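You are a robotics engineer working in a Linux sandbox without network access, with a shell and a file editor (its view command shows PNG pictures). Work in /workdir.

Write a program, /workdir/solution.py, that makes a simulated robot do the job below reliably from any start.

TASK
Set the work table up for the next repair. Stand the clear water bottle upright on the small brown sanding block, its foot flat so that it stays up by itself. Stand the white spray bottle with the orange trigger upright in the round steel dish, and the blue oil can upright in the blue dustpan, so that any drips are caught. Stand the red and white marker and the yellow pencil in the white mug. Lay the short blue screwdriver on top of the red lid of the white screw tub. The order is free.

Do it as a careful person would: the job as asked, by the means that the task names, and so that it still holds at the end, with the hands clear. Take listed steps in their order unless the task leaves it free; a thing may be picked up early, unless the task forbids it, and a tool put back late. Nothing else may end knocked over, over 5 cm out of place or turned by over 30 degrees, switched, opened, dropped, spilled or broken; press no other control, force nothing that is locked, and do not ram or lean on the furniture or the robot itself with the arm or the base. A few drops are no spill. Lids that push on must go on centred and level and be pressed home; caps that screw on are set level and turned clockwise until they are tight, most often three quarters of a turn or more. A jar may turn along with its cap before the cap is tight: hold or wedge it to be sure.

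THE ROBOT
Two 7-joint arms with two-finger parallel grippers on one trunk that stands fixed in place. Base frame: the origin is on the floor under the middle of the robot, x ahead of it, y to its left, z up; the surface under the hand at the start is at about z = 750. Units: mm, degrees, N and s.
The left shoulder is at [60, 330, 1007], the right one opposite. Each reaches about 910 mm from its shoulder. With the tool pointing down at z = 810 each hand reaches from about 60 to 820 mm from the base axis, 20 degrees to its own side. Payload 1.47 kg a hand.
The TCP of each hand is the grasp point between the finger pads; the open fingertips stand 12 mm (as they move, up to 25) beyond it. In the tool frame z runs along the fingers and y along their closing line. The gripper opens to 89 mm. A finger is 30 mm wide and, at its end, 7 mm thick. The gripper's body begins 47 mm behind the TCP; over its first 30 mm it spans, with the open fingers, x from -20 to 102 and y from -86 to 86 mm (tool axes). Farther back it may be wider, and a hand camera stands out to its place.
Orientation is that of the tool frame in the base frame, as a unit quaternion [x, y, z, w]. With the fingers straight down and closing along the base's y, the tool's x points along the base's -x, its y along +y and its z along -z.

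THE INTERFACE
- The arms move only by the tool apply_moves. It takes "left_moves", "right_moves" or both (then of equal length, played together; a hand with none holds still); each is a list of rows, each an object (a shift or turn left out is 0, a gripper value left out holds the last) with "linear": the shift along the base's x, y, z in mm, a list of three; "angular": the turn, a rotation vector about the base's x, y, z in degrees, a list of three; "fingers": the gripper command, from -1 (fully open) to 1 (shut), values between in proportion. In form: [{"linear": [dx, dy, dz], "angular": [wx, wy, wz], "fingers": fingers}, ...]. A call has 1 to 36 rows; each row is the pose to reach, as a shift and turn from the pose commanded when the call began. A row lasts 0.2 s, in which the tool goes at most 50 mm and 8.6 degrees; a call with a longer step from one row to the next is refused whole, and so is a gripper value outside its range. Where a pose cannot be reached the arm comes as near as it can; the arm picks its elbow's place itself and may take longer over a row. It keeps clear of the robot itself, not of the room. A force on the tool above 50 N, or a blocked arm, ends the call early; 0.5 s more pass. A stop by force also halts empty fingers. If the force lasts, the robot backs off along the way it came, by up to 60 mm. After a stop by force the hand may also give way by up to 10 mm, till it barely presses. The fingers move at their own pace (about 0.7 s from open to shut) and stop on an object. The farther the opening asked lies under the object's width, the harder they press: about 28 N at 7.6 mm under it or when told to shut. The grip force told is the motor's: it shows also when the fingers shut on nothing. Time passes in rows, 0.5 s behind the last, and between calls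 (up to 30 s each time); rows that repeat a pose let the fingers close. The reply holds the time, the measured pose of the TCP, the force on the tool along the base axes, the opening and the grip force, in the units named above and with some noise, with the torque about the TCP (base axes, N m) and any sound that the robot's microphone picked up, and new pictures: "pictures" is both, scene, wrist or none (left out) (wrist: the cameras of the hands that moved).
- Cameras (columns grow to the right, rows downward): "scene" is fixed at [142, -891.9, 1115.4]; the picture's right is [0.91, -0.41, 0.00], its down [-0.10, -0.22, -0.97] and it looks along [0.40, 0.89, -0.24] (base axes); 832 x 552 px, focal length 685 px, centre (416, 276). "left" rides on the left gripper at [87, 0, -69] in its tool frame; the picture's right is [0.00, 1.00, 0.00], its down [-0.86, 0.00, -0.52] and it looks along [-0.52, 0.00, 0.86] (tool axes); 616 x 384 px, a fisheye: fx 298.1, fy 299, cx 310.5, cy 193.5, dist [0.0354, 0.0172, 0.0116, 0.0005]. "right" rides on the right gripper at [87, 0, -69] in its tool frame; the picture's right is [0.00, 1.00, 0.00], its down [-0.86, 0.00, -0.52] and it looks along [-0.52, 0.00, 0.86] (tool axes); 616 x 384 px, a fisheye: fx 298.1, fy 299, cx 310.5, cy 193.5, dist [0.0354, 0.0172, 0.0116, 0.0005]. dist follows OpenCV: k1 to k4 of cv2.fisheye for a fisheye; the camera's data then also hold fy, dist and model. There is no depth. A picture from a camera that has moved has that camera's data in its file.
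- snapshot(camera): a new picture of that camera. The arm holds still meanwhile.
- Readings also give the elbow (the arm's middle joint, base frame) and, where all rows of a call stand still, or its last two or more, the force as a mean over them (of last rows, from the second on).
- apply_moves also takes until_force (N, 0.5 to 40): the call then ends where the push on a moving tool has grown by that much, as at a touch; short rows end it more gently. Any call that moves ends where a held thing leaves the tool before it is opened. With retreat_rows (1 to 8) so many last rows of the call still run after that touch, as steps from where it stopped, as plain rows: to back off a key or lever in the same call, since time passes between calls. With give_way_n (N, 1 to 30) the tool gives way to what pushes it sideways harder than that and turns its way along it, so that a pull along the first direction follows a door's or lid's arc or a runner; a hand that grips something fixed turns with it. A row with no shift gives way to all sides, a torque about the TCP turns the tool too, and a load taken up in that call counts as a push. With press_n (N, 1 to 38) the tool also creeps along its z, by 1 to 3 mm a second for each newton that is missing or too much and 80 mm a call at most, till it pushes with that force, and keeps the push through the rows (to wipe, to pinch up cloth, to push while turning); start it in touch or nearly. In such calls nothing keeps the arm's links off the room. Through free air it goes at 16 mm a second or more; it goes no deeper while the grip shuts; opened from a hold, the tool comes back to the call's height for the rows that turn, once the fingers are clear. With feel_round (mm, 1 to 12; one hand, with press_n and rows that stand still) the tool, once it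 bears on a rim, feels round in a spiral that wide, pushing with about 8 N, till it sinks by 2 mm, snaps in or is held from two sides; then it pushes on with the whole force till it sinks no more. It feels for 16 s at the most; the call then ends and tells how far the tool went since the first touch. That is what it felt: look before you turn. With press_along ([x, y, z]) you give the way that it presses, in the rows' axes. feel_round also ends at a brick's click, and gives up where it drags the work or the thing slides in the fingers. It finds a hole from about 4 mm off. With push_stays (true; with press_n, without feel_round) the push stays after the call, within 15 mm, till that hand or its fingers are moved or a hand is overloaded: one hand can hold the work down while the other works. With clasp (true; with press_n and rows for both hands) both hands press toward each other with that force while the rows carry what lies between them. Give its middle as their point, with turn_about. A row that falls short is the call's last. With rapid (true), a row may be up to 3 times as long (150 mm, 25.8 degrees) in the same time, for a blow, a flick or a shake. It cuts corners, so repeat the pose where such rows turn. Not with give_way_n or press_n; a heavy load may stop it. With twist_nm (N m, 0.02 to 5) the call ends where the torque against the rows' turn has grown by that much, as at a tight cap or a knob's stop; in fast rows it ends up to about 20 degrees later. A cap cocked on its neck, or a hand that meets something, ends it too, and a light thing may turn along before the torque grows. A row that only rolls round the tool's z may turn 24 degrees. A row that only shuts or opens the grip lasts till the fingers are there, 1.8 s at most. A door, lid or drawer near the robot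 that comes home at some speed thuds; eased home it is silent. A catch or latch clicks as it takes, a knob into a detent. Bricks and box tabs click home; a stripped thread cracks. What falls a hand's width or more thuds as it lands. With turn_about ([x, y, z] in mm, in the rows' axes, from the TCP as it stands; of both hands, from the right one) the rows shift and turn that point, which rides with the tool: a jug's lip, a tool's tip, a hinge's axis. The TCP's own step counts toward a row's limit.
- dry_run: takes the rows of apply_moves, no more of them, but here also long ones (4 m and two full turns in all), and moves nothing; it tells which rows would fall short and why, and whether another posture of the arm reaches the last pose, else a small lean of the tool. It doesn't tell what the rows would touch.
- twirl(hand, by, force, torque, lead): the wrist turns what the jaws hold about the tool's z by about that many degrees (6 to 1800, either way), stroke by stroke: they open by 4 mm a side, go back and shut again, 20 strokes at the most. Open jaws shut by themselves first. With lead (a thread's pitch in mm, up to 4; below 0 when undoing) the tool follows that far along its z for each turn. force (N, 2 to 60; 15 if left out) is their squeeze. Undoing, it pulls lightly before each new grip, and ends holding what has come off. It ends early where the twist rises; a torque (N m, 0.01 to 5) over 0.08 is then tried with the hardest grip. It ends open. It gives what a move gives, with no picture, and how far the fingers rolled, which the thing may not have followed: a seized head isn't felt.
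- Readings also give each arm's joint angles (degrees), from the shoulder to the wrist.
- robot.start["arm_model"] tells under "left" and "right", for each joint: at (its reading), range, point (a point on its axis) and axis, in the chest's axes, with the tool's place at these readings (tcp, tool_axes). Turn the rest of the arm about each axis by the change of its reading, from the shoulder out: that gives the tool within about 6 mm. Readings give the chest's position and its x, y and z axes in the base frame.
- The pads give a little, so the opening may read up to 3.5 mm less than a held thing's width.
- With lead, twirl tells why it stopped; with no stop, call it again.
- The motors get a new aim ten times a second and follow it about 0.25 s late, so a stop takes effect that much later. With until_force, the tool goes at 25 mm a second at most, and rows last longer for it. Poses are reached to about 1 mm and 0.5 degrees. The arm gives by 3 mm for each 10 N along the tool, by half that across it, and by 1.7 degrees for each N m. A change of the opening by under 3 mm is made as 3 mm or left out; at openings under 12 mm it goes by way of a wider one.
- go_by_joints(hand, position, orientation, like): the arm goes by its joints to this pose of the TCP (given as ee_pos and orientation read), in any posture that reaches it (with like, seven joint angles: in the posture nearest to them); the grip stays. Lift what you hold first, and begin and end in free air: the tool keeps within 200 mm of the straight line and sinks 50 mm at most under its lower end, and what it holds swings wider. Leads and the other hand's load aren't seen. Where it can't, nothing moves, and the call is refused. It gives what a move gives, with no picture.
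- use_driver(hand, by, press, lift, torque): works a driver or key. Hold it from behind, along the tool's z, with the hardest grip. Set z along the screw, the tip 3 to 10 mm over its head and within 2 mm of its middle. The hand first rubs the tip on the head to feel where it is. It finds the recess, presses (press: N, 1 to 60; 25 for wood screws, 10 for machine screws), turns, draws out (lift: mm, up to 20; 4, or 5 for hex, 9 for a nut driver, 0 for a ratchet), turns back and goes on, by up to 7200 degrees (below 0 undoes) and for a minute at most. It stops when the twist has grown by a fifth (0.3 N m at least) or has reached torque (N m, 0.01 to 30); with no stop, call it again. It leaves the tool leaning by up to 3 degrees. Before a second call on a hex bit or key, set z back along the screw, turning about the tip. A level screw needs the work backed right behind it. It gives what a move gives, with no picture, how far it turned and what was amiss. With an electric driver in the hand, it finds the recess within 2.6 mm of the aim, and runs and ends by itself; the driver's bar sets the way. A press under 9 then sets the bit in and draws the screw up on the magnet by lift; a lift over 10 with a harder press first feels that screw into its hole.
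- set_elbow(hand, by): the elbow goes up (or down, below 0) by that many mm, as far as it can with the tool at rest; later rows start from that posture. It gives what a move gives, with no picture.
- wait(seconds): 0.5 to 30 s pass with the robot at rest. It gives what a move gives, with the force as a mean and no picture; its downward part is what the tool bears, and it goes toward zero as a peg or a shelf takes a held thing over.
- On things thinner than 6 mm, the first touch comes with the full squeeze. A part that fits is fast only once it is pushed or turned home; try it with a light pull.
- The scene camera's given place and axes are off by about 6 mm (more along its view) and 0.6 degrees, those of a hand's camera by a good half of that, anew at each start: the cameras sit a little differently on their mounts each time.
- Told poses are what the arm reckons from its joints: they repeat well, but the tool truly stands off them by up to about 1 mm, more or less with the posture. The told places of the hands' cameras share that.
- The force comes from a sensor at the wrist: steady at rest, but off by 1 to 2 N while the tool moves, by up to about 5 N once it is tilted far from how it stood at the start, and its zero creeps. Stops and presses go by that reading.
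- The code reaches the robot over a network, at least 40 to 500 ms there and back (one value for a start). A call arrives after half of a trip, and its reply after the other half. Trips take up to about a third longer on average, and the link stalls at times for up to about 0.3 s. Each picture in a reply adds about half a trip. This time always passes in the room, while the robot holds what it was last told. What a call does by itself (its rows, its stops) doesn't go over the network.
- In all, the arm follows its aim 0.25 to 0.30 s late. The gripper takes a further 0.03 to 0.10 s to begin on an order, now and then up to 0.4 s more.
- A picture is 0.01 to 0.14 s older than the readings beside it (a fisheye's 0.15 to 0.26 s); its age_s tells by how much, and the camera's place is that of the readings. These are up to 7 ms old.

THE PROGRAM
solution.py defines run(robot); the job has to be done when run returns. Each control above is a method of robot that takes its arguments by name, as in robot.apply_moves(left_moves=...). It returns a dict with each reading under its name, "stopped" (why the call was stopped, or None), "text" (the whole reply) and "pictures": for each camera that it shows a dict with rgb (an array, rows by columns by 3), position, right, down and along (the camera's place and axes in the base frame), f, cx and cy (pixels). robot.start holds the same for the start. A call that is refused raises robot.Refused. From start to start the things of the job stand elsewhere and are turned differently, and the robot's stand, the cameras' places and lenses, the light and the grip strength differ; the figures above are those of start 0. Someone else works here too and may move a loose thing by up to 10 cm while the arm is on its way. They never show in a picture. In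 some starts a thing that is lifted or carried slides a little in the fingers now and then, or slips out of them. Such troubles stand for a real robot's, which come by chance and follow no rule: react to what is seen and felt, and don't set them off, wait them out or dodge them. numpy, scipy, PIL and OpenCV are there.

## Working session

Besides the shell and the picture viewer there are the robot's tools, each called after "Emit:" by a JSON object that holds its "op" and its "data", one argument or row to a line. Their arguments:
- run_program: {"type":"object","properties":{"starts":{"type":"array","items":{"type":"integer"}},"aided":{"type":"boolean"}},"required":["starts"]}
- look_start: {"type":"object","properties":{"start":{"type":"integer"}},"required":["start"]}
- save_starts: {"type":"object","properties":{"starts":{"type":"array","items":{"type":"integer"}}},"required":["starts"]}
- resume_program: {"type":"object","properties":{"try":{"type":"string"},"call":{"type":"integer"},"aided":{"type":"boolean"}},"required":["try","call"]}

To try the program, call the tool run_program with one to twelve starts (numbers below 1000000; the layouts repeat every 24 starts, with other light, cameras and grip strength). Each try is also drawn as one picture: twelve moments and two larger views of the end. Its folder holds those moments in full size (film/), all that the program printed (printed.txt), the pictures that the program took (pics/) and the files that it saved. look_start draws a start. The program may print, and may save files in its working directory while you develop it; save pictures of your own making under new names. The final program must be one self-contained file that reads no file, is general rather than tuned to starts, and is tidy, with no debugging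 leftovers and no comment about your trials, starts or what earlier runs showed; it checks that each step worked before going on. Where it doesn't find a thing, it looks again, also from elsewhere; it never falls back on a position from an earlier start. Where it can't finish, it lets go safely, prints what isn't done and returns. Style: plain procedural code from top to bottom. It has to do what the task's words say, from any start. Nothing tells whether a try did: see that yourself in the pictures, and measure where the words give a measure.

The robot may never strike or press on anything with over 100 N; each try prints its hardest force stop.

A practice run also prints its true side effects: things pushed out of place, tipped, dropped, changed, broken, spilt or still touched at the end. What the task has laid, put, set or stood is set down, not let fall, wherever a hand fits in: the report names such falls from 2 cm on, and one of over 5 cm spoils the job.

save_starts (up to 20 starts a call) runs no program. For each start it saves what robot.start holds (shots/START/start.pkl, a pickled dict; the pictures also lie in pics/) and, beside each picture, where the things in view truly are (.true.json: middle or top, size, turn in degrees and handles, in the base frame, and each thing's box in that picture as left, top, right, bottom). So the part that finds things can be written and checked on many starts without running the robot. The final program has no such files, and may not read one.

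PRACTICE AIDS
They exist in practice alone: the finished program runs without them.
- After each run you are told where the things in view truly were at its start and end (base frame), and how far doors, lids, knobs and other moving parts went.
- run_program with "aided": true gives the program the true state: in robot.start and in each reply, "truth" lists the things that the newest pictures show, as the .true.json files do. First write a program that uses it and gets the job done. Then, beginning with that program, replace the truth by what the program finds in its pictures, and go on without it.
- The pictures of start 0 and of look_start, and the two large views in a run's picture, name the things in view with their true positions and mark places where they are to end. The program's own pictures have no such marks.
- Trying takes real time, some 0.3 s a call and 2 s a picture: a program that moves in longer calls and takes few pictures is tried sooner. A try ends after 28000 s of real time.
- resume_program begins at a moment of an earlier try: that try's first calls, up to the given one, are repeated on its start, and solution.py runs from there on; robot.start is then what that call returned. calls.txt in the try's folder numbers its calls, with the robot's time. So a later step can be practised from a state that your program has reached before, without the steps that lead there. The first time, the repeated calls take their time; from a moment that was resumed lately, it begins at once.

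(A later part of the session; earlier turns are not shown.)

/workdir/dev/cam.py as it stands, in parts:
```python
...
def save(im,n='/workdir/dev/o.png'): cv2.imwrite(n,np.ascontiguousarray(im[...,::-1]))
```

Emit:
{"op": "run_program", "data": {
  "starts": [212,213,214,215,216,217,218,219,220,221,222,223],
  "aided": false
}}

```text
start 212: the program ran to its end; ended at 463 s after 228 calls; force stops 0; side effects: none; picture: runs/016_start212/film.png
truly, at the start (base frame, mm): marker pen middle [315.0, -2.0, 759.0], turned 81.0 degrees; mug middle [618.0, 50.0, 797.0], turned 0.0 degrees; pencil middle [412.0, 162.0, 754.0], turned -23.0 degrees; oil can middle [621.0, 191.0, 843.0], turned 6.0 degrees; dustpan middle [607.0, -270.0, 782.0], turned 86.0 degrees; stubby screwdriver middle [407.0, 91.0, 765.0], turned 5.0 degrees; lid middle [760.0, 40.0, 816.0], turned -90.0 degrees; water bottle middle [400.0, -360.0, 856.0], turned -90.0 degrees; sanding block middle [360.0, -220.0, 765.0], turned -90.0 degrees; degreaser spray middle [367.0, 489.0, 885.0], turned 74.0 degrees; steel parts dish middle [371.0, 311.0, 771.0], turned 85.0 degrees; degreaser spray trigger middle [357.0, 453.0, 975.0], turned to -0.0 degrees (shut 0.0, open 20.0); lid middle [400.0, -360.0, 960.0], turned -90.0 degrees; base plate middle [606.0, 403.0, 839.0], turned 5.0 degrees; screw middle [593.0, 461.0, 900.0], turned 5.0 degrees; desk fan middle [697.0, 419.0, 841.0], turned 5.0 degrees
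truly, at the end (base frame, mm): marker pen middle [586.0, 40.0, 822.0], turned -144.0 degrees; mug middle [618.0, 50.0, 797.0], turned 0.0 degrees; pencil middle [612.0, 35.0, 828.0], turned 108.0 degrees; oil can middle [610.0, -217.0, 847.0], turned 146.0 degrees; dustpan middle [607.0, -270.0, 782.0], turned 86.0 degrees; stubby screwdriver middle [752.0, 37.0, 836.0], turned 17.0 degrees; lid middle [760.0, 40.0, 816.0], turned -90.0 degrees; water bottle middle [360.0, -220.0, 886.0], turned -55.0 degrees; sanding block middle [360.0, -220.0, 765.0], turned -90.0 degrees; degreaser spray middle [373.0, 309.0, 899.0], turned 38.0 degrees; steel parts dish middle [371.0, 311.0, 771.0], turned 85.0 degrees; degreaser spray trigger middle [344.0, 287.0, 989.0], turned to -0.0 degrees (shut 0.0, open 20.0); lid middle [360.0, -220.0, 990.0], turned -55.0 degrees; base plate middle [606.0, 403.0, 839.0], turned 5.0 degrees; desk fan middle [697.0, 419.0, 841.0], turned 5.0 degrees
truly, parts that move: degreaser spray trigger turns from 0 (shut) to 20 (open) degrees: -0 at the start, -0 to -0 on the way, -0 at the end; speed dial turns from 0 (shut) to 120 (open) degrees: 0 at the start, 0 to 0 on the way, 0 at the end; tilt joint turns from 0 (shut) to 45 (open) degrees: 13.6 at the start, 13.6 to 13.6 on the way, 13.6 at the end
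Done: all six things were seen in their places.

start 213: the program ran to its end; ended at 425 s after 212 calls; force stops 0; side effects: none; picture: runs/016_start213/film.png
truly, at the start (base frame, mm): marker pen middle [380.0, 39.0, 759.0], turned -87.0 degrees; mug middle [664.0, 86.0, 797.0], turned -16.0 degrees; pencil middle [462.0, 187.0, 754.0], turned 15.0 degrees; oil can middle [691.0, 220.0, 843.0], turned 179.0 degrees; dustpan middle [696.0, -297.0, 782.0], turned 114.0 degrees; stubby screwdriver middle [526.0, 78.0, 765.0], turned 180.0 degrees; lid middle [810.0, 40.0, 816.0], turned -90.0 degrees; water bottle middle [450.0, -360.0, 856.0], turned -90.0 degrees; sanding block middle [410.0, -220.0, 765.0], turned -90.0 degrees; degreaser spray middle [458.0, 576.0, 885.0], turned 0.0 degrees; steel parts dish middle [482.0, 408.0, 771.0], turned 24.0 degrees; lid middle [450.0, -360.0, 960.0], turned -90.0 degrees; degreaser spray trigger middle [421.0, 576.0, 975.0], turned to -0.0 degrees (shut 0.0, open 20.0); base plate middle [656.0, 403.0, 839.0], turned 5.0 degrees; desk fan middle [747.0, 419.0, 841.0], turned 5.0 degrees
truly, at the end (base frame, mm): marker pen middle [647.0, 74.0, 822.0], turned -92.0 degrees; mug middle [664.0, 86.0, 797.0], turned -16.0 degrees; pencil middle [628.0, 95.0, 828.0], turned 7.0 degrees; oil can middle [676.0, -250.0, 847.0], turned 73.0 degrees; dustpan middle [696.0, -297.0, 782.0], turned 114.0 degrees; stubby screwdriver middle [819.0, 41.0, 836.0], turned -169.0 degrees; lid middle [810.0, 40.0, 816.0], turned -90.0 degrees; water bottle middle [411.0, -220.0, 886.0], turned -63.0 degrees; sanding block middle [410.0, -220.0, 765.0], turned -90.0 degrees; degreaser spray middle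 [481.0, 411.0, 899.0], turned -17.0 degrees; steel parts dish middle [482.0, 408.0, 771.0], turned 24.0 degrees; degreaser spray trigger middle [446.0, 422.0, 989.0], turned to -0.0 degrees (shut 0.0, open 20.0); lid middle [411.0, -220.0, 990.0], turned -63.0 degrees; base plate middle [656.0, 403.0, 839.0], turned 5.0 degrees
truly, parts that move: degreaser spray trigger turns from 0 (shut) to 20 (open) degrees: -0 at the start, -0 to -0 on the way, -0 at the end; tilt joint turns from 0 (shut) to 45 (open) degrees: 13.6 at the start, 13.6 to 13.6 on the way, 13.6 at the end; speed dial turns from 0 (shut) to 120 (open) degrees: 0 at the start, 0 to 0 on the way, 0 at the end
Trouble: the pencil has been moved.
Done: all six things were seen in their places.

start 214: the program ran to its end; ended at 503 s after 216 calls; force stops 0; side effects: none; picture: runs/016_start214/film.png
truly, at the start (base frame, mm): marker pen middle [400.0, -16.0, 759.0], turned -9.0 degrees; mug middle [606.0, 61.0, 797.0], turned -76.0 degrees; pencil middle [500.0, 137.0, 754.0], turned 110.0 degrees; oil can middle [680.0, 274.0, 843.0], turned -163.0 degrees; dustpan middle [672.0, -201.0, 782.0], turned 176.0 degrees; stubby screwdriver middle [336.0, 190.0, 765.0], turned 161.0 degrees; lid middle [760.0, 90.0, 816.0], turned -90.0 degrees; water bottle middle [400.0, -310.0, 856.0], turned -90.0 degrees; sanding block middle [360.0, -170.0, 765.0], turned -90.0 degrees; degreaser spray middle [497.0, 562.0, 885.0], turned 107.0 degrees; steel parts dish middle [477.0, 330.0, 771.0], turned -100.0 degrees; lid middle [400.0, -310.0, 960.0], turned -90.0 degrees; degreaser spray trigger middle [508.0, 526.0, 975.0], turned to -0.0 degrees (shut 0.0, open 20.0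); base plate middle [606.0, 453.0, 839.0], turned 5.0 degrees; desk fan middle [697.0, 469.0, 841.0], turned 5.0 degrees
truly, at the end (base frame, mm): marker pen middle [587.0, 89.0, 823.0], turned -24.0 degrees; mug middle [606.0, 61.0, 797.0], turned -76.0 degrees; pencil middle [588.0, 66.0, 829.0], turned -150.0 degrees; oil can middle [623.0, -193.0, 847.0], turned 95.0 degrees; dustpan middle [672.0, -201.0, 782.0], turned 176.0 degrees; stubby screwdriver middle [766.0, 95.0, 836.0], turned -149.0 degrees; lid middle [760.0, 90.0, 816.0], turned -90.0 degrees; water bottle middle [360.0, -168.0, 886.0], turned -57.0 degrees; sanding block middle [360.0, -170.0, 765.0], turned -90.0 degrees; degreaser spray middle [477.0, 328.0, 899.0], turned 72.0 degrees; steel parts dish middle [477.0, 330.0, 771.0], turned -100.0 degrees; degreaser spray trigger middle [466.0, 293.0, 989.0], turned to -0.0 degrees (shut 0.0, open 20.0); lid middle [360.0, -168.0, 990.0], turned -57.0 degrees; base plate middle [606.0, 453.0, 839.0], turned 5.0 degrees; desk fan middle [697.0, 469.0, 841.0], turned 5.0 degrees
truly, parts that move: degreaser spray trigger turns from 0 (shut) to 20 (open) degrees: -0 at the start, -0 to -0 on the way, -0 at the end; speed dial turns from 0 (shut) to 120 (open) degrees: 0 at the start, 0 to 0 on the way, 0 at the end; tilt joint turns from 0 (shut) to 45 (open) degrees: 13.6 at the start, 13.6 to 13.6 on the way, 13.6 at the end
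Trouble: the marker has been moved.
Done: all six things were seen in their places.

start 215: the program ran to its end; ended at 525 s after 229 calls; force stops 0; side effects: none; picture: runs/016_start215/film.png
truly, at the start (base frame, mm): marker pen middle [454.0, -201.0, 759.0], turned 57.0 degrees; mug middle [441.0, -56.0, 797.0], turned 104.0 degrees; pencil middle [330.0, -82.0, 754.0], turned -106.0 degrees; oil can middle [654.0, 131.0, 843.0], turned -178.0 degrees; dustpan middle [660.0, -212.0, 782.0], turned -90.0 degrees; stubby screwdriver middle [424.0, 119.0, 765.0], turned 164.0 degrees; lid middle [760.0, -10.0, 816.0], turned -90.0 degrees; water bottle middle [400.0, -410.0, 856.0], turned -90.0 degrees; sanding block middle [360.0, -270.0, 765.0], turned -90.0 degrees; degreaser spray middle [404.0, 466.0, 885.0], turned 11.0 degrees; steel parts dish middle [440.0, 244.0, 771.0], turned 5.0 degrees; lid middle [400.0, -410.0, 960.0], turned -90.0 degrees; degreaser spray trigger middle [368.0, 460.0, 975.0], turned to -0.0 degrees (shut 0.0, open 20.0); base plate middle [606.0, 353.0, 839.0], turned 5.0 degrees
truly, at the end (base frame, mm): marker pen middle [436.0, -59.0, 822.0], turned 130.0 degrees; mug middle [441.0, -56.0, 797.0], turned 104.0 degrees; pencil middle [464.0, -66.0, 829.0], turned 36.0 degrees; oil can middle [659.0, -258.0, 847.0], turned 160.0 degrees; dustpan middle [660.0, -212.0, 782.0], turned -90.0 degrees; stubby screwdriver middle [761.0, -15.0, 836.0], turned 89.0 degrees; lid middle [760.0, -10.0, 816.0], turned -90.0 degrees; water bottle middle [361.0, -269.0, 886.0], turned -72.0 degrees; sanding block middle [360.0, -270.0, 765.0], turned -90.0 degrees; degreaser spray middle [440.0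, 245.0, 899.0], turned -17.0 degrees; steel parts dish middle [440.0, 244.0, 771.0], turned 5.0 degrees; lid middle [361.0, -269.0, 990.0], turned -72.0 degrees; degreaser spray trigger middle [404.0, 255.0, 989.0], turned to -0.0 degrees (shut 0.0, open 20.0); base plate middle [606.0, 353.0, 839.0], turned 5.0 degrees; desk fan middle [697.0, 369.0, 841.0], turned 5.0 degrees
truly, parts that move: degreaser spray trigger turns from 0 (shut) to 20 (open) degrees: -0 at the start, -0 to -0 on the way, -0 at the end; tilt joint turns from 0 (shut) to 45 (open) degrees: 13.6 at the start, 13.6 to 13.6 on the way, 13.6 at the end; speed dial turns from 0 (shut) to 120 (open) degrees: 0 at the start, 0 to 0 on the way, 0 at the end
Done: all six things were seen in their places.

start 216: the program ran to its end; ended at 600 s after 258 calls; force stops 0; side effects: none; picture: runs/016_start216/film.png
truly, at the start (base frame, mm): marker pen middle [482.0, -269.0, 759.0], turned 73.0 degrees; mug middle [618.0, 0.0, 797.0], turned 0.0 degrees; pencil middle [426.0, -97.0, 754.0], turned 136.0 degrees; oil can middle [630.0, 130.0, 843.0], turned 0.0 degrees; dustpan middle [660.0, -212.0, 782.0], turned -90.0 degrees; stubby screwdriver middle [464.0, 75.0, 765.0], turned -43.0 degrees; lid middle [760.0, -10.0, 816.0], turned -90.0 degrees; water bottle middle [400.0, -410.0, 856.0], turned -90.0 degrees; sanding block middle [360.0, -270.0, 765.0], turned -90.0 degrees; degreaser spray middle [456.0, 404.0, 885.0], turned 130.0 degrees; steel parts dish middle [367.0, 225.0, 771.0], turned -4.0 degrees; lid middle [400.0, -410.0, 960.0], turned -90.0 degrees; degreaser spray trigger middle [479.0, 376.0, 975.0], turned to -0.0 degrees (shut 0.0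, open 20.0)
truly, at the end (base frame, mm): marker pen middle [586.0, -10.0, 822.0], turned 35.0 degrees; mug middle [618.0, 0.0, 797.0], turned 0.0 degrees; pencil middle [583.0, 10.0, 829.0], turned 167.0 degrees; oil can middle [660.0, -260.0, 847.0], turned 132.0 degrees; dustpan middle [660.0, -212.0, 782.0], turned -90.0 degrees; stubby screwdriver middle [753.0, -11.0, 836.0], turned 0.0 degrees; lid middle [760.0, -10.0, 816.0], turned -90.0 degrees; water bottle middle [360.0, -271.0, 886.0], turned -61.0 degrees; sanding block middle [360.0, -270.0, 765.0], turned -90.0 degrees; degreaser spray middle [367.0, 226.0, 899.0], turned 94.0 degrees; steel parts dish middle [367.0, 225.0, 771.0], turned -4.0 degrees; lid middle [360.0, -271.0, 990.0], turned -61.0 degrees; degreaser spray trigger middle [370.0, 189.0, 989.0], turned to -0.0 degrees (shut 0.0, open 20.0); base plate middle [606.0, 353.0, 839.0], turned 5.0 degrees; desk fan middle [697.0, 369.0, 841.0], turned 5.0 degrees
truly, parts that move: degreaser spray trigger turns from 0 (shut) to 20 (open) degrees: -0 at the start, -0 to -0 on the way, -0 at the end; speed dial turns from 0 (shut) to 120 (open) degrees: 0 at the start, 0 to 0 on the way, 0 at the end; tilt joint turns from 0 (shut) to 45 (open) degrees: 13.6 at the start, 13.6 to 13.6 on the way, 13.6 at the end
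Trouble: the pencil has been moved.
Done: all six things were seen in their places.

start 217: the program ran to its end; ended at 413 s after 208 calls; force stops 0; side effects: none; picture: runs/016_start217/film.png
truly, at the start (base frame, mm): marker pen middle [411.0, -108.0, 759.0], turned -158.0 degrees; mug middle [668.0, 50.0, 797.0], turned 0.0 degrees; pencil middle [507.0, 45.0, 754.0], turned 136.0 degrees; oil can middle [726.0, 215.0, 843.0], turned 157.0 degrees; dustpan middle [697.0, -273.0, 782.0], turned 12.0 degrees; stubby screwdriver middle [489.0, 177.0, 765.0], turned -165.0 degrees; lid middle [810.0, 40.0, 816.0], turned -90.0 degrees; water bottle middle [450.0, -360.0, 856.0], turned -90.0 degrees; sanding block middle [410.0, -220.0, 765.0], turned -90.0 degrees; degreaser spray middle [541.0, 599.0, 885.0], turned -176.0 degrees; steel parts dish middle [510.0, 447.0, 771.0], turned 155.0 degrees; lid middle [450.0, -360.0, 960.0], turned -90.0 degrees; screw middle [669.0, 344.0, 900.0], turned 5.0 degrees; screw middle [643.0, 461.0, 900.0], turned 5.0 degrees; base plate middle [656.0, 403.0, 839.0], turned 5.0 degrees; degreaser spray trigger middle [577.0, 602.0, 975.0], turned to -0.0 degrees (shut 0.0, open 20.0)
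truly, at the end (base frame, mm): marker pen middle [638.0, 37.0, 822.0], turned 52.0 degrees; mug middle [668.0, 50.0, 797.0], turned 0.0 degrees; pencil middle [625.0, 41.0, 832.0], turned -117.0 degrees; oil can middle [744.0, -261.0, 847.0], turned 103.0 degrees; dustpan middle [697.0, -273.0, 782.0], turned 12.0 degrees; stubby screwdriver middle [820.0, 41.0, 836.0], turned -174.0 degrees; lid middle [810.0, 40.0, 816.0], turned -90.0 degrees; water bottle middle [409.0, -220.0, 886.0], turned -69.0 degrees; sanding block middle [410.0, -220.0, 765.0], turned -90.0 degrees; degreaser spray middle [511.0, 448.0, 899.0], turned 161.0 degrees; steel parts dish middle [510.0, 447.0, 771.0], turned 155.0 degrees; lid middle [409.0, -220.0, 990.0], turned -69.0 degrees; degreaser spray trigger middle [546.0, 436.0, 989.0], turned to -0.0 degrees (shut 0.0, open 20.0); base plate middle [656.0, 403.0, 839.0], turned 5.0 degrees
truly, parts that move: degreaser spray trigger turns from 0 (shut) to 20 (open) degrees: -0 at the start, -0 to -0 on the way, -0 at the end; tilt joint turns from 0 (shut) to 45 (open) degrees: 13.6 at the start, 13.6 to 13.6 on the way, 13.6 at the end; speed dial turns from 0 (shut) to 120 (open) degrees: 0 at the start, 0 to 0 on the way, 0 at the end; fan head turns from -40 (shut) to 40 (open) degrees: 30.7 at the start, 30.7 to 30.7 on the way, 30.7 at the end
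Done: all six things were seen in their places.

start 218: the program ran to its end; ended at 485 s after 250 calls; force stops 0; side effects: none; picture: runs/016_start218/film.png
truly, at the start (base frame, mm): marker pen middle [430.0, -11.0, 759.0], turned -7.0 degrees; mug middle [668.0, 50.0, 797.0], turned 0.0 degrees; pencil middle [439.0, 59.0, 754.0], turned -21.0 degrees; oil can middle [591.0, 196.0, 843.0], turned -89.0 degrees; dustpan middle [674.0, -267.0, 782.0], turned 79.0 degrees; stubby screwdriver middle [467.0, 150.0, 765.0], turned 0.0 degrees; lid middle [810.0, 40.0, 816.0], turned -90.0 degrees; water bottle middle [450.0, -360.0, 856.0], turned -90.0 degrees; sanding block middle [410.0, -220.0, 765.0], turned -90.0 degrees; degreaser spray middle [415.0, 520.0, 885.0], turned -55.0 degrees; steel parts dish middle [433.0, 269.0, 771.0], turned -14.0 degrees; lid middle [450.0, -360.0, 960.0], turned -90.0 degrees; degreaser spray trigger middle [394.0, 550.0, 975.0], turned to -0.0 degrees (shut 0.0, open 20.0)
truly, at the end (base frame, mm): marker pen middle [649.0, 33.0, 822.0], turned 91.0 degrees; mug middle [668.0, 50.0, 797.0], turned 0.0 degrees; pencil middle [642.0, 71.0, 829.0], turned -106.0 degrees; oil can middle [683.0, -219.0, 847.0], turned 169.0 degrees; dustpan middle [674.0, -267.0, 782.0], turned 79.0 degrees; stubby screwdriver middle [805.0, 45.0, 836.0], turned -35.0 degrees; lid middle [810.0, 40.0, 816.0], turned -90.0 degrees; water bottle middle [411.0, -219.0, 886.0], turned -61.0 degrees; sanding block middle [410.0, -220.0, 765.0], turned -90.0 degrees; degreaser spray middle [435.0, 272.0, 899.0], turned -85.0 degrees; steel parts dish middle [433.0, 269.0, 771.0], turned -14.0 degrees; degreaser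 spray trigger middle [432.0, 308.0, 989.0], turned to -0.0 degrees (shut 0.0, open 20.0); lid middle [411.0, -219.0, 990.0], turned -61.0 degrees; base plate middle [656.0, 403.0, 839.0], turned 5.0 degrees
truly, parts that move: degreaser spray trigger turns from 0 (shut) to 20 (open) degrees: -0 at the start, -0 to -0 on the way, -0 at the end; tilt joint turns from 0 (shut) to 45 (open) degrees: 13.6 at the start, 13.6 to 13.6 on the way, 13.6 at the end; speed dial turns from 0 (shut) to 120 (open) degrees: 0 at the start, 0 to 0 on the way, 0 at the end; fan head turns from -40 (shut) to 40 (open) degrees: 30.7 at the start, 30.7 to 30.7 on the way, 30.7 at the end
Trouble: the pencil has been moved.
Trouble: the right arm stopped: stopped in row 23 (right hand): the held thing left the tool; the commanded pose is now the measured one.
Trouble: the left arm stopped: stopped in row 10 (left hand): the held thing left the tool; the commanded pose is now the measured one.
Done: all six things were seen in their places.

start 219: the program ran to its end; ended at 387 s after 197 calls; force stops 0; side effects: none; picture: runs/016_start219/film.png
truly, at the start (base frame, mm): marker pen middle [451.0, -181.0, 759.0], turned 69.0 degrees; mug middle [618.0, 50.0, 797.0], turned 0.0 degrees; pencil middle [359.0, 54.0, 754.0], turned -152.0 degrees; oil can middle [689.0, 185.0, 843.0], turned 165.0 degrees; dustpan middle [660.0, -162.0, 782.0], turned -90.0 degrees; stubby screwdriver middle [375.0, 163.0, 765.0], turned 45.0 degrees; lid middle [760.0, 40.0, 816.0], turned -90.0 degrees; water bottle middle [400.0, -360.0, 856.0], turned -90.0 degrees; sanding block middle [360.0, -220.0, 765.0], turned -90.0 degrees; degreaser spray middle [335.0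, 578.0, 885.0], turned 82.0 degrees; steel parts dish middle [400.0, 300.0, 771.0], turned -90.0 degrees; lid middle [400.0, -360.0, 960.0], turned -90.0 degrees; degreaser spray trigger middle [329.0, 542.0, 975.0], turned to -0.0 degrees (shut 0.0, open 20.0)
truly, at the end (base frame, mm): marker pen middle [590.0, 35.0, 822.0], turned -130.0 degrees; mug middle [618.0, 50.0, 797.0], turned 0.0 degrees; pencil middle [600.0, 70.0, 829.0], turned 111.0 degrees; oil can middle [657.0, -208.0, 847.0], turned 140.0 degrees; dustpan middle [660.0, -162.0, 782.0], turned -90.0 degrees; stubby screwdriver middle [754.0, 36.0, 836.0], turned 17.0 degrees; lid middle [761.0, 39.0, 816.0], turned -90.0 degrees; water bottle middle [358.0, -219.0, 886.0], turned -64.0 degrees; sanding block middle [360.0, -220.0, 765.0], turned -90.0 degrees; degreaser spray middle [401.0, 300.0, 899.0], turned 28.0 degrees; steel parts dish middle [400.0, 300.0, 771.0], turned -90.0 degrees; degreaser spray trigger middle [369.0, 283.0, 989.0], turned to -0.0 degrees (shut 0.0, open 20.0); lid middle [358.0, -219.0, 990.0], turned -64.0 degrees; base plate middle [606.0, 403.0, 839.0], turned 5.0 degrees; desk fan middle [697.0, 419.0, 841.0], turned 5.0 degrees
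truly, parts that move: degreaser spray trigger turns from 0 (shut) to 20 (open) degrees: -0 at the start, -0 to -0 on the way, -0 at the end; speed dial turns from 0 (shut) to 120 (open) degrees: 0 at the start, 0 to 0 on the way, 0 at the end; tilt joint turns from 0 (shut) to 45 (open) degrees: 13.6 at the start, 13.6 to 13.6 on the way, 13.6 at the end; fan head turns from -40 (shut) to 40 (open) degrees: 30.7 at the start, 30.7 to 30.7 on the way, 30.7 at the end
Done: all six things were seen in their places.

start 220: the program ran to its end; ended at 424 s after 213 calls; force stops 0; side effects: none; picture: runs/016_start220/film.png
truly, at the start (base frame, mm): marker pen middle [298.0, 60.0, 759.0], turned 170.0 degrees; mug middle [568.0, 100.0, 797.0], turned 0.0 degrees; pencil middle [455.0, 202.0, 754.0], turned -90.0 degrees; oil can middle [628.0, 273.0, 843.0], turned 4.0 degrees; dustpan middle [610.0, -112.0, 782.0], turned -90.0 degrees; stubby screwdriver middle [365.0, 183.0, 765.0], turned -170.0 degrees; lid middle [710.0, 90.0, 816.0], turned -90.0 degrees; water bottle middle [350.0, -310.0, 856.0], turned -90.0 degrees; sanding block middle [310.0, -170.0, 765.0], turned -90.0 degrees; degreaser spray middle [466.0, 622.0, 885.0], turned -110.0 degrees; steel parts dish middle [336.0, 311.0, 771.0], turned 10.0 degrees; lid middle [350.0, -310.0, 960.0], turned -90.0 degrees; screw middle [543.0, 511.0, 900.0], turned 5.0 degrees; base plate middle [556.0, 453.0, 839.0], turned 5.0 degrees; desk fan middle [647.0, 469.0, 841.0], turned 5.0 degrees; degreaser spray trigger middle [479.0, 657.0, 975.0], turned to -0.0 degrees (shut 0.0, open 20.0)
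truly, at the end (base frame, mm): marker pen middle [534.0, 109.0, 823.0], turned -30.0 degrees; mug middle [568.0, 100.0, 797.0], turned 0.0 degrees; pencil middle [545.0, 82.0, 828.0], turned 61.0 degrees; oil can middle [608.0, -159.0, 847.0], turned 180.0 degrees; dustpan middle [610.0, -112.0, 782.0], turned -90.0 degrees; stubby screwdriver middle [720.0, 89.0, 836.0], turned 179.0 degrees; lid middle [710.0, 90.0, 816.0], turned -90.0 degrees; water bottle middle [309.0, -171.0, 886.0], turned -66.0 degrees; sanding block middle [310.0, -170.0, 765.0], turned -90.0 degrees; degreaser spray middle [337.0, 311.0, 899.0], turned -146.0 degrees; steel parts dish middle [336.0, 311.0, 771.0], turned 10.0 degrees; degreaser spray trigger middle [367.0, 332.0, 989.0], turned to -0.0 degrees (shut 0.0, open 20.0); lid middle [309.0, -171.0, 990.0], turned -66.0 degrees; base plate middle [556.0, 453.0, 839.0], turned 5.0 degrees; desk fan middle [647.0, 469.0, 841.0], turned 5.0 degrees
truly, parts that move: degreaser spray trigger turns from 0 (shut) to 20 (open) degrees: -0 at the start, -0 to -0 on the way, -0 at the end; speed dial turns from 0 (shut) to 120 (open) degrees: 0 at the start, 0 to 0 on the way, 0 at the end; tilt joint turns from 0 (shut) to 45 (open) degrees: 13.6 at the start, 13.6 to 13.6 on the way, 13.6 at the end
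Done: all six things were seen in their places.

start 221: the program ran to its end; ended at 536 s after 261 calls; force stops 0; side effects: none; picture: runs/016_start221/film.png
truly, at the start (base frame, mm): marker pen middle [487.0, -185.0, 759.0], turned -89.0 degrees; mug middle [596.0, -64.0, 797.0], turned -114.0 degrees; pencil middle [438.0, 57.0, 754.0], turned 78.0 degrees; oil can middle [637.0, 184.0, 843.0], turned -7.0 degrees; dustpan middle [674.0, -344.0, 782.0], turned 101.0 degrees; stubby screwdriver middle [377.0, 76.0, 765.0], turned 96.0 degrees; lid middle [760.0, -10.0, 816.0], turned -90.0 degrees; water bottle middle [400.0, -410.0, 856.0], turned -90.0 degrees; sanding block middle [360.0, -270.0, 765.0], turned -90.0 degrees; degreaser spray middle [394.0, 443.0, 885.0], turned -111.0 degrees; steel parts dish middle [400.0, 267.0, 771.0], turned -179.0 degrees; lid middle [400.0, -410.0, 960.0], turned -90.0 degrees; base plate middle [606.0, 353.0, 839.0], turned 5.0 degrees
truly, at the end (base frame, mm): marker pen middle [525.0, -15.0, 822.0], turned -152.0 degrees; mug middle [531.0, -22.0, 797.0], turned -116.0 degrees; pencil middle [554.0, -19.0, 828.0], turned 114.0 degrees; oil can middle [669.0, -297.0, 847.0], turned 32.0 degrees; dustpan middle [674.0, -344.0, 782.0], turned 101.0 degrees; stubby screwdriver middle [768.0, -7.0, 836.0], turned -161.0 degrees; lid middle [760.0, -10.0, 816.0], turned -90.0 degrees; water bottle middle [358.0, -269.0, 886.0], turned -59.0 degrees; sanding block middle [360.0, -270.0, 765.0], turned -90.0 degrees; degreaser spray middle [400.0, 267.0, 899.0], turned -147.0 degrees; steel parts dish middle [400.0, 267.0, 771.0], turned -179.0 degrees; lid middle [358.0, -269.0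, 990.0], turned -59.0 degrees; degreaser spray trigger middle [431.0, 287.0, 989.0], turned to -0.0 degrees (shut 0.0, open 20.0); base plate middle [606.0, 353.0, 839.0], turned 5.0 degrees; desk fan middle [697.0, 369.0, 841.0], turned 5.0 degrees
truly, parts that move: degreaser spray trigger turns from 0 (shut) to 20 (open) degrees: -0 at the start, -0 to -0 on the way, -0 at the end; speed dial turns from 0 (shut) to 120 (open) degrees: 0 at the start, 0 to 0 on the way, 0 at the end; tilt joint turns from 0 (shut) to 45 (open) degrees: 13.6 at the start, 13.6 to 13.6 on the way, 13.6 at the end; fan head turns from -40 (shut) to 40 (open) degrees: 30.7 at the start, 30.7 to 30.7 on the way, 30.7 at the end
Trouble: the way to the marker is no longer clear.
Done: all six things were seen in their places.

start 222: the program ran to its end; ended at 504 s after 233 calls; force stops 0; side effects: none; picture: runs/016_start222/film.png
truly, at the start (base frame, mm): marker pen middle [512.0, -80.0, 759.0], turned 83.0 degrees; mug middle [642.0, -64.0, 797.0], turned -45.0 degrees; pencil middle [450.0, 35.0, 754.0], turned 175.0 degrees; oil can middle [671.0, 155.0, 843.0], turned 30.0 degrees; dustpan middle [687.0, -300.0, 782.0], turned -5.0 degrees; stubby screwdriver middle [404.0, -31.0, 765.0], turned -148.0 degrees; lid middle [810.0, -10.0, 816.0], turned -90.0 degrees; water bottle middle [450.0, -410.0, 856.0], turned -90.0 degrees; sanding block middle [410.0, -270.0, 765.0], turned -90.0 degrees; degreaser spray middle [532.0, 385.0, 885.0], turned -22.0 degrees; steel parts dish middle [455.0, 198.0, 771.0], turned -174.0 degrees; lid middle [450.0, -410.0, 960.0], turned -90.0 degrees; degreaser spray trigger middle [498.0, 398.0,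 975.0], turned to -0.0 degrees (shut 0.0, open 20.0)
truly, at the end (base frame, mm): marker pen middle [626.0, -69.0, 822.0], turned 81.0 degrees; mug middle [642.0, -64.0, 797.0], turned -45.0 degrees; pencil middle [615.0, -35.0, 830.0], turned 159.0 degrees; oil can middle [735.0, -305.0, 847.0], turned -94.0 degrees; dustpan middle [687.0, -300.0, 782.0], turned -5.0 degrees; stubby screwdriver middle [817.0, -14.0, 834.0], turned 157.0 degrees; lid middle [810.0, -10.0, 816.0], turned -90.0 degrees; water bottle middle [412.0, -268.0, 886.0], turned -76.0 degrees; sanding block middle [410.0, -270.0, 765.0], turned -90.0 degrees; degreaser spray middle [455.0, 200.0, 899.0], turned -55.0 degrees; steel parts dish middle [455.0, 198.0, 771.0], turned -174.0 degrees; lid middle [412.0, -268.0, 990.0], turned -76.0 degrees; degreaser spray trigger middle [435.0, 230.0, 989.0], turned to -0.0 degrees (shut 0.0, open 20.0); base plate middle [656.0, 353.0, 839.0], turned 5.0 degrees
truly, parts that move: degreaser spray trigger turns from 0 (shut) to 20 (open) degrees: -0 at the start, -0 to -0 on the way, -0 at the end; tilt joint turns from 0 (shut) to 45 (open) degrees: 13.6 at the start, 13.6 to 13.6 on the way, 13.6 at the end; speed dial turns from 0 (shut) to 120 (open) degrees: 0 at the start, 0 to 0 on the way, 0 at the end
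Done: all six things were seen in their places.

start 223: the program ran to its end; ended at 431 s after 206 calls; force stops 0; side effects: none; picture: runs/016_start223/film.png
truly, at the start (base frame, mm): marker pen middle [476.0, -135.0, 759.0], turned 65.0 degrees; mug middle [618.0, 50.0, 797.0], turned 0.0 degrees; pencil middle [376.0, 65.0, 754.0], turned -158.0 degrees; oil can middle [644.0, 195.0, 843.0], turned 159.0 degrees; dustpan middle [660.0, -162.0, 782.0], turned -90.0 degrees; stubby screwdriver middle [417.0, 150.0, 765.0], turned 0.0 degrees; lid middle [760.0, 40.0, 816.0], turned -90.0 degrees; water bottle middle [400.0, -360.0, 856.0], turned -90.0 degrees; sanding block middle [360.0, -220.0, 765.0], turned -90.0 degrees; degreaser spray middle [502.0, 453.0, 885.0], turned 13.0 degrees; steel parts dish middle [405.0, 258.0, 771.0], turned 176.0 degrees; lid middle [400.0, -360.0, 960.0], turned -90.0 degrees; degreaser spray trigger middle [466.0, 445.0, 975.0], turned to -0.0 degrees (shut 0.0, open 20.0)
truly, at the end (base frame, mm): marker pen middle [587.0, 39.0, 822.0], turned -144.0 degrees; mug middle [618.0, 50.0, 797.0], turned 0.0 degrees; pencil middle [577.0, 49.0, 831.0], turned -143.0 degrees; oil can middle [659.0, -209.0, 847.0], turned 151.0 degrees; dustpan middle [660.0, -162.0, 782.0], turned -90.0 degrees; stubby screwdriver middle [763.0, 50.0, 836.0], turned -103.0 degrees; lid middle [760.0, 40.0, 816.0], turned -90.0 degrees; water bottle middle [359.0, -220.0, 886.0], turned -74.0 degrees; sanding block middle [360.0, -220.0, 765.0], turned -90.0 degrees; degreaser spray middle [405.0, 258.0, 899.0], turned -19.0 degrees; steel parts dish middle [405.0, 258.0, 771.0], turned 176.0 degrees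; degreaser spray trigger middle [370.0, 270.0, 989.0], turned to -0.0 degrees (shut 0.0, open 20.0); lid middle [359.0, -220.0, 990.0], turned -74.0 degrees; base plate middle [606.0, 403.0, 839.0], turned 5.0 degrees; desk fan middle [697.0, 419.0, 841.0], turned 5.0 degrees
truly, parts that move: degreaser spray trigger turns from 0 (shut) to 20 (open) degrees: -0 at the start, -0 to -0 on the way, -0 at the end; speed dial turns from 0 (shut) to 120 (open) degrees: 0 at the start, 0 to 0 on the way, 0 at the end; tilt joint turns from 0 (shut) to 45 (open) degrees: 13.6 at the start, 13.6 to 13.6 on the way, 13.6 at the end
Done: all six things were seen in their places.
```

View /workdir/runs/016_start221/film.png

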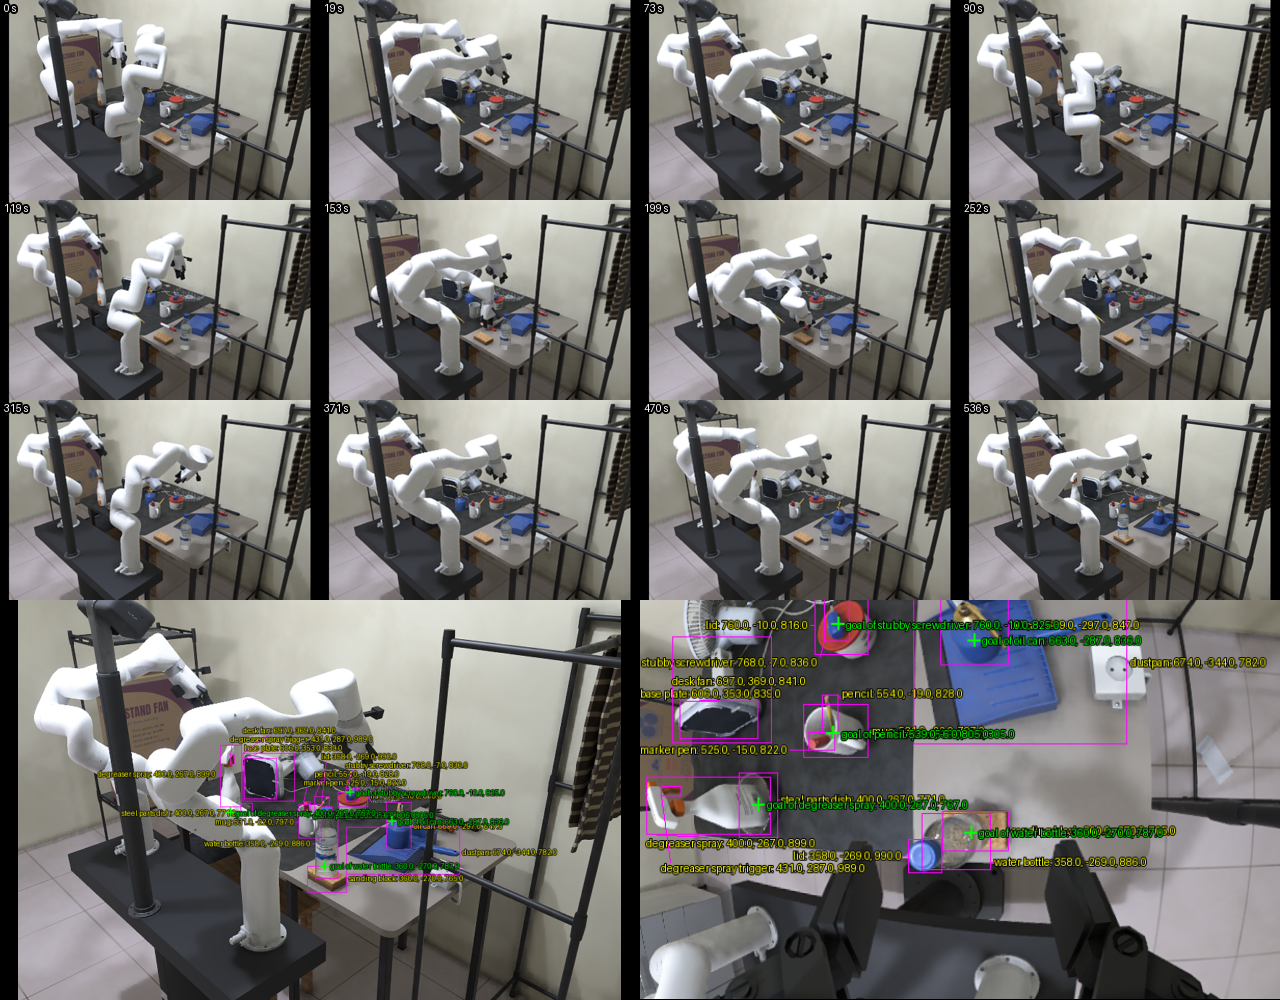

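```bash
cd /workdir/runs/016_start221; ls pics | grep png | tr '\n' ' '; echo; sed -n 55,125p calls.txt | awk '{printf "%s:%s:%s ", $1,$2,substr($4,1,4)}'
```

```text
000_left.png 000_right.png 000_scene.png 004_left.png 005_right.png 012_left.png 015_left.png 017_left.png 019_left.png 022_left.png 025_right.png 028_right.png 030_right.png 033_right.png 036_right.png 041_left.png 042_right.png 047_left.png 048_right.png 053_left.png 054_right.png 057_left.png 058_right.png 063_left.png 064_right.png 068_left.png 069_right.png 074_left.png 075_right.png 084_left.png 085_right.png 089_left.png 090_right.png 094_left.png 095_right.png 104_left.png 105_right.png 111_left.png 112_right.png 116_left.png 117_right.png 121_left.png 122_right.png 126_left.png 127_right.png 132_left.png 133_right.png 136_left.png 137_right.png 145_left.png 146_right.png 150_left.png 151_right.png 155_left.png 156_right.png 160_left.png 161_right.png 166_left.png 167_right.png 170_left.png 171_right.png 180_left.png 181_right.png 185_left.png 186_right.png 190_left.png 191_right.png 200_left.png 201_right.png 209_left.png 210_right.png 213_left.png 214_right.png 219_left.png 220_right.png 223_left.png 224_right.png 230_left.png 231_right.png 234_left.png 235_right.png 242_left.png 243_right.png 246_left.png 247_right.png 251_left.png 252_right.png 255_left.png 256_right.png 261_left.png 262_right.png 265_left.png 266_right.png 271_left.png 272_right.png 275_left.png 276_right.png 280_left.png 281_right.png 283_left.png 284_right.png 290_left.png 291_right.png 294_left.png 295_right.png 297_left.png 298_right.png 
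55:111.7:snap 56:112.0:snap 57:117.2:appl 58:119.4:go_b 59:122.8:go_b 60:122.9:snap 61:123.1:snap 62:135.8:go_b 63:138.1:go_b 64:139.9:appl 65:142.1:go_b 66:144.3:go_b 67:145.8:go_b 68:145.9:snap 69:146.1:snap 70:149.2:appl 71:153.0:appl 72:153.1:snap 73:153.3:snap 74:156.2:appl 75:158.0:appl 76:160.3:appl 77:160.3:snap 78:160.6:snap 79:166.7:appl 80:167.9:appl 81:169.5:appl 82:172.3:appl 83:173.9:appl 84:176.7:appl 85:176.7:snap 86:177.0:snap 87:183.2:appl 88:185.4:go_b 89:187.5:go_b 90:189.6:go_b 91:189.7:snap 92:189.9:snap 93:194.9:appl 94:198.7:appl 95:198.7:snap 96:199.1:snap 97:204.2:appl 98:205.9:appl 99:208.2:appl 100:208.3:snap 101:208.6:snap 102:219.4:appl 103:223.0:appl 104:223.1:snap 105:223.4:snap 106:227.5:appl 107:232.8:appl 108:235.8:appl 109:235.9:snap 110:236.2:snap 111:240.6:appl 112:243.2:appl 113:243.2:snap 114:243.5:snap 115:252.4:go_b 116:253.8:go_b 117:255.2:go_b 118:256.8:appl 119:258.6:go_b 120:260.6:go_b 121:260.6:snap 122:260.9:snap 123:262.9:appl 124:266.5:appl 125:266.6:snap 
```

```bash
cd /workdir; cmp solution.py /tmp/final_v2.py && echo same; wc -l solution.py; ls runs | tail -30; ls runs/016_start221; ls runs/016_start221/pics | sed -n 1,200p | tr '\n' ' '
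```

```text
same
1391 solution.py
014_start10
014_start14
014_start19
014_start2
014_start23
014_start6
015_start200
015_start201
015_start202
015_start203
015_start204
015_start205
015_start206
015_start207
015_start208
015_start209
015_start210
015_start211
016_start212
016_start213
016_start214
016_start215
016_start216
016_start217
016_start218
016_start219
016_start220
016_start221
016_start222
016_start223
calls.txt
film
film.png
pics
printed.txt
solution.py
000_left.json 000_left.png 000_right.json 000_right.png 000_scene.json 000_scene.png 004_left.json 004_left.png 005_right.json 005_right.png 012_left.json 012_left.png 015_left.json 015_left.png 017_left.json 017_left.png 019_left.json 019_left.png 022_left.json 022_left.png 025_right.json 025_right.png 028_right.json 028_right.png 030_right.json 030_right.png 033_right.json 033_right.png 036_right.json 036_right.png 041_left.json 041_left.png 042_right.json 042_right.png 047_left.json 047_left.png 048_right.json 048_right.png 053_left.json 053_left.png 054_right.json 054_right.png 057_left.json 057_left.png 058_right.json 058_right.png 063_left.json 063_left.png 064_right.json 064_right.png 068_left.json 068_left.png 069_right.json 069_right.png 074_left.json 074_left.png 075_right.json 075_right.png 084_left.json 084_left.png 085_right.json 085_right.png 089_left.json 089_left.png 090_right.json 090_right.png 094_left.json 094_left.png 095_right.json 095_right.png 104_left.json 104_left.png 105_right.json 105_right.png 111_left.json 111_left.png 112_right.json 112_right.png 116_left.json 116_left.png 117_right.json 117_right.png 121_left.json 121_left.png 122_right.json 122_right.png 126_left.json 126_left.png 127_right.json 127_right.png 132_left.json 132_left.png 133_right.json 133_right.png 136_left.json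 136_left.png 137_right.json 137_right.png 145_left.json 145_left.png 146_right.json 146_right.png 150_left.json 150_left.png 151_right.json 151_right.png 155_left.json 155_left.png 156_right.json 156_right.png 160_left.json 160_left.png 161_right.json 161_right.png 166_left.json 166_left.png 167_right.json 167_right.png 170_left.json 170_left.png 171_right.json 171_right.png 180_left.json 180_left.png 181_right.json 181_right.png 185_left.json 185_left.png 186_right.json 186_right.png 190_left.json 190_left.png 191_right.json 191_right.png 200_left.json 200_left.png 201_right.json 201_right.png 209_left.json 209_left.png 210_right.json 210_right.png 213_left.json 213_left.png 214_right.json 214_right.png 219_left.json 219_left.png 220_right.json 220_right.png 223_left.json 223_left.png 224_right.json 224_right.png 230_left.json 230_left.png 231_right.json 231_right.png 234_left.json 234_left.png 235_right.json 235_right.png 242_left.json 242_left.png 243_right.json 243_right.png 246_left.json 246_left.png 247_right.json 247_right.png 251_left.json 251_left.png 252_right.json 252_right.png 255_left.json 255_left.png 256_right.json 256_right.png 261_left.json 261_left.png 262_right.json 262_right.png 265_left.json 265_left.png 266_right.json 266_right.png 271_left.json 271_left.png 272_right.json 272_right.png 275_left.json 275_left.png 276_right.json 276_right.png 280_left.json 280_left.png 281_right.json 281_right.png 283_left.json 283_left.png 
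```

```bash
cd /workdir; cat runs/016_start221/printed.txt; sed -n 1,400p runs/016_start221/calls.txt | cut -c1-160 | sed -n 30,110p
```

```text
Trouble: the way to the marker is no longer clear.
Done: all six things were seen in their places.
30 40.9 s snapshot
31 72.7 s apply_moves
32 75.1 s go_by_joints
33 77.5 s go_by_joints
34 77.5 s snapshot
35 77.8 s snapshot
36 79.9 s apply_moves
37 83.7 s apply_moves
38 83.7 s snapshot
39 84.0 s snapshot
40 86.7 s apply_moves
41 88.5 s apply_moves
42 90.5 s apply_moves
43 90.5 s snapshot
44 90.8 s snapshot
45 99.0 s apply_moves
46 99.1 s snapshot
47 99.4 s snapshot
48 101.3 s apply_moves
49 102.8 s apply_moves
50 106.1 s apply_moves
51 106.1 s snapshot
52 106.4 s snapshot
53 108.9 s apply_moves
54 111.7 s apply_moves
55 111.7 s snapshot
56 112.0 s snapshot
57 117.2 s apply_moves
58 119.4 s go_by_joints
59 122.8 s go_by_joints
60 122.9 s snapshot
61 123.1 s snapshot
62 135.8 s go_by_joints
63 138.1 s go_by_joints
64 139.9 s apply_moves
65 142.1 s go_by_joints
66 144.3 s go_by_joints
67 145.8 s go_by_joints
68 145.9 s snapshot
69 146.1 s snapshot
70 149.2 s apply_moves
71 153.0 s apply_moves
72 153.1 s snapshot
73 153.3 s snapshot
74 156.2 s apply_moves
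75 158.0 s apply_moves
76 160.3 s apply_moves
77 160.3 s snapshot
78 160.6 s snapshot
79 166.7 s apply_moves
80 167.9 s apply_moves
81 169.5 s apply_moves
82 172.3 s apply_moves
83 173.9 s apply_moves
84 176.7 s apply_moves
85 176.7 s snapshot
86 177.0 s snapshot
87 183.2 s apply_moves
88 185.4 s go_by_joints
89 187.5 s go_by_joints
90 189.6 s go_by_joints
91 189.7 s snapshot
92 189.9 s snapshot
93 194.9 s apply_moves
94 198.7 s apply_moves
95 198.7 s snapshot
96 199.1 s snapshot
97 204.2 s apply_moves
98 205.9 s apply_moves
99 208.2 s apply_moves
100 208.3 s snapshot
101 208.6 s snapshot
102 219.4 s apply_moves
103 223.0 s apply_moves
104 223.1 s snapshot
105 223.4 s snapshot
106 227.5 s apply_moves
107 232.8 s apply_moves
108 235.8 s apply_moves
109 235.9 s snapshot
110 236.2 s snapshot
```

```bash
cd /workdir; ls runs/016_start221/film; python - <<'E'
from PIL import Image, ImageDraw
import json
d='runs/016_start221/pics/'
names=['041_left','042_right','047_left','048_right','053_left','054_right','057_left','058_right','063_left','064_right','068_left','069_right']
W,H=462,288
im=Image.new('RGB',(W*4,H*3))
for i,n in enumerate(names):
    p=Image.open(d+n+'.png').convert('RGB').resize((W,H))
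    ImageDraw.Draw(p).text((4,4),n,fill=(255,255,0))
    im.paste(p,((i%4)*W,(i//4)*H))
im.save('/tmp/m221.png')
E
```

```text
00_0s.png
01_19s.png
02_73s.png
03_90s.png
04_119s.png
05_153s.png
06_199s.png
07_252s.png
08_315s.png
09_371s.png
10_470s.png
11_536s.png
```

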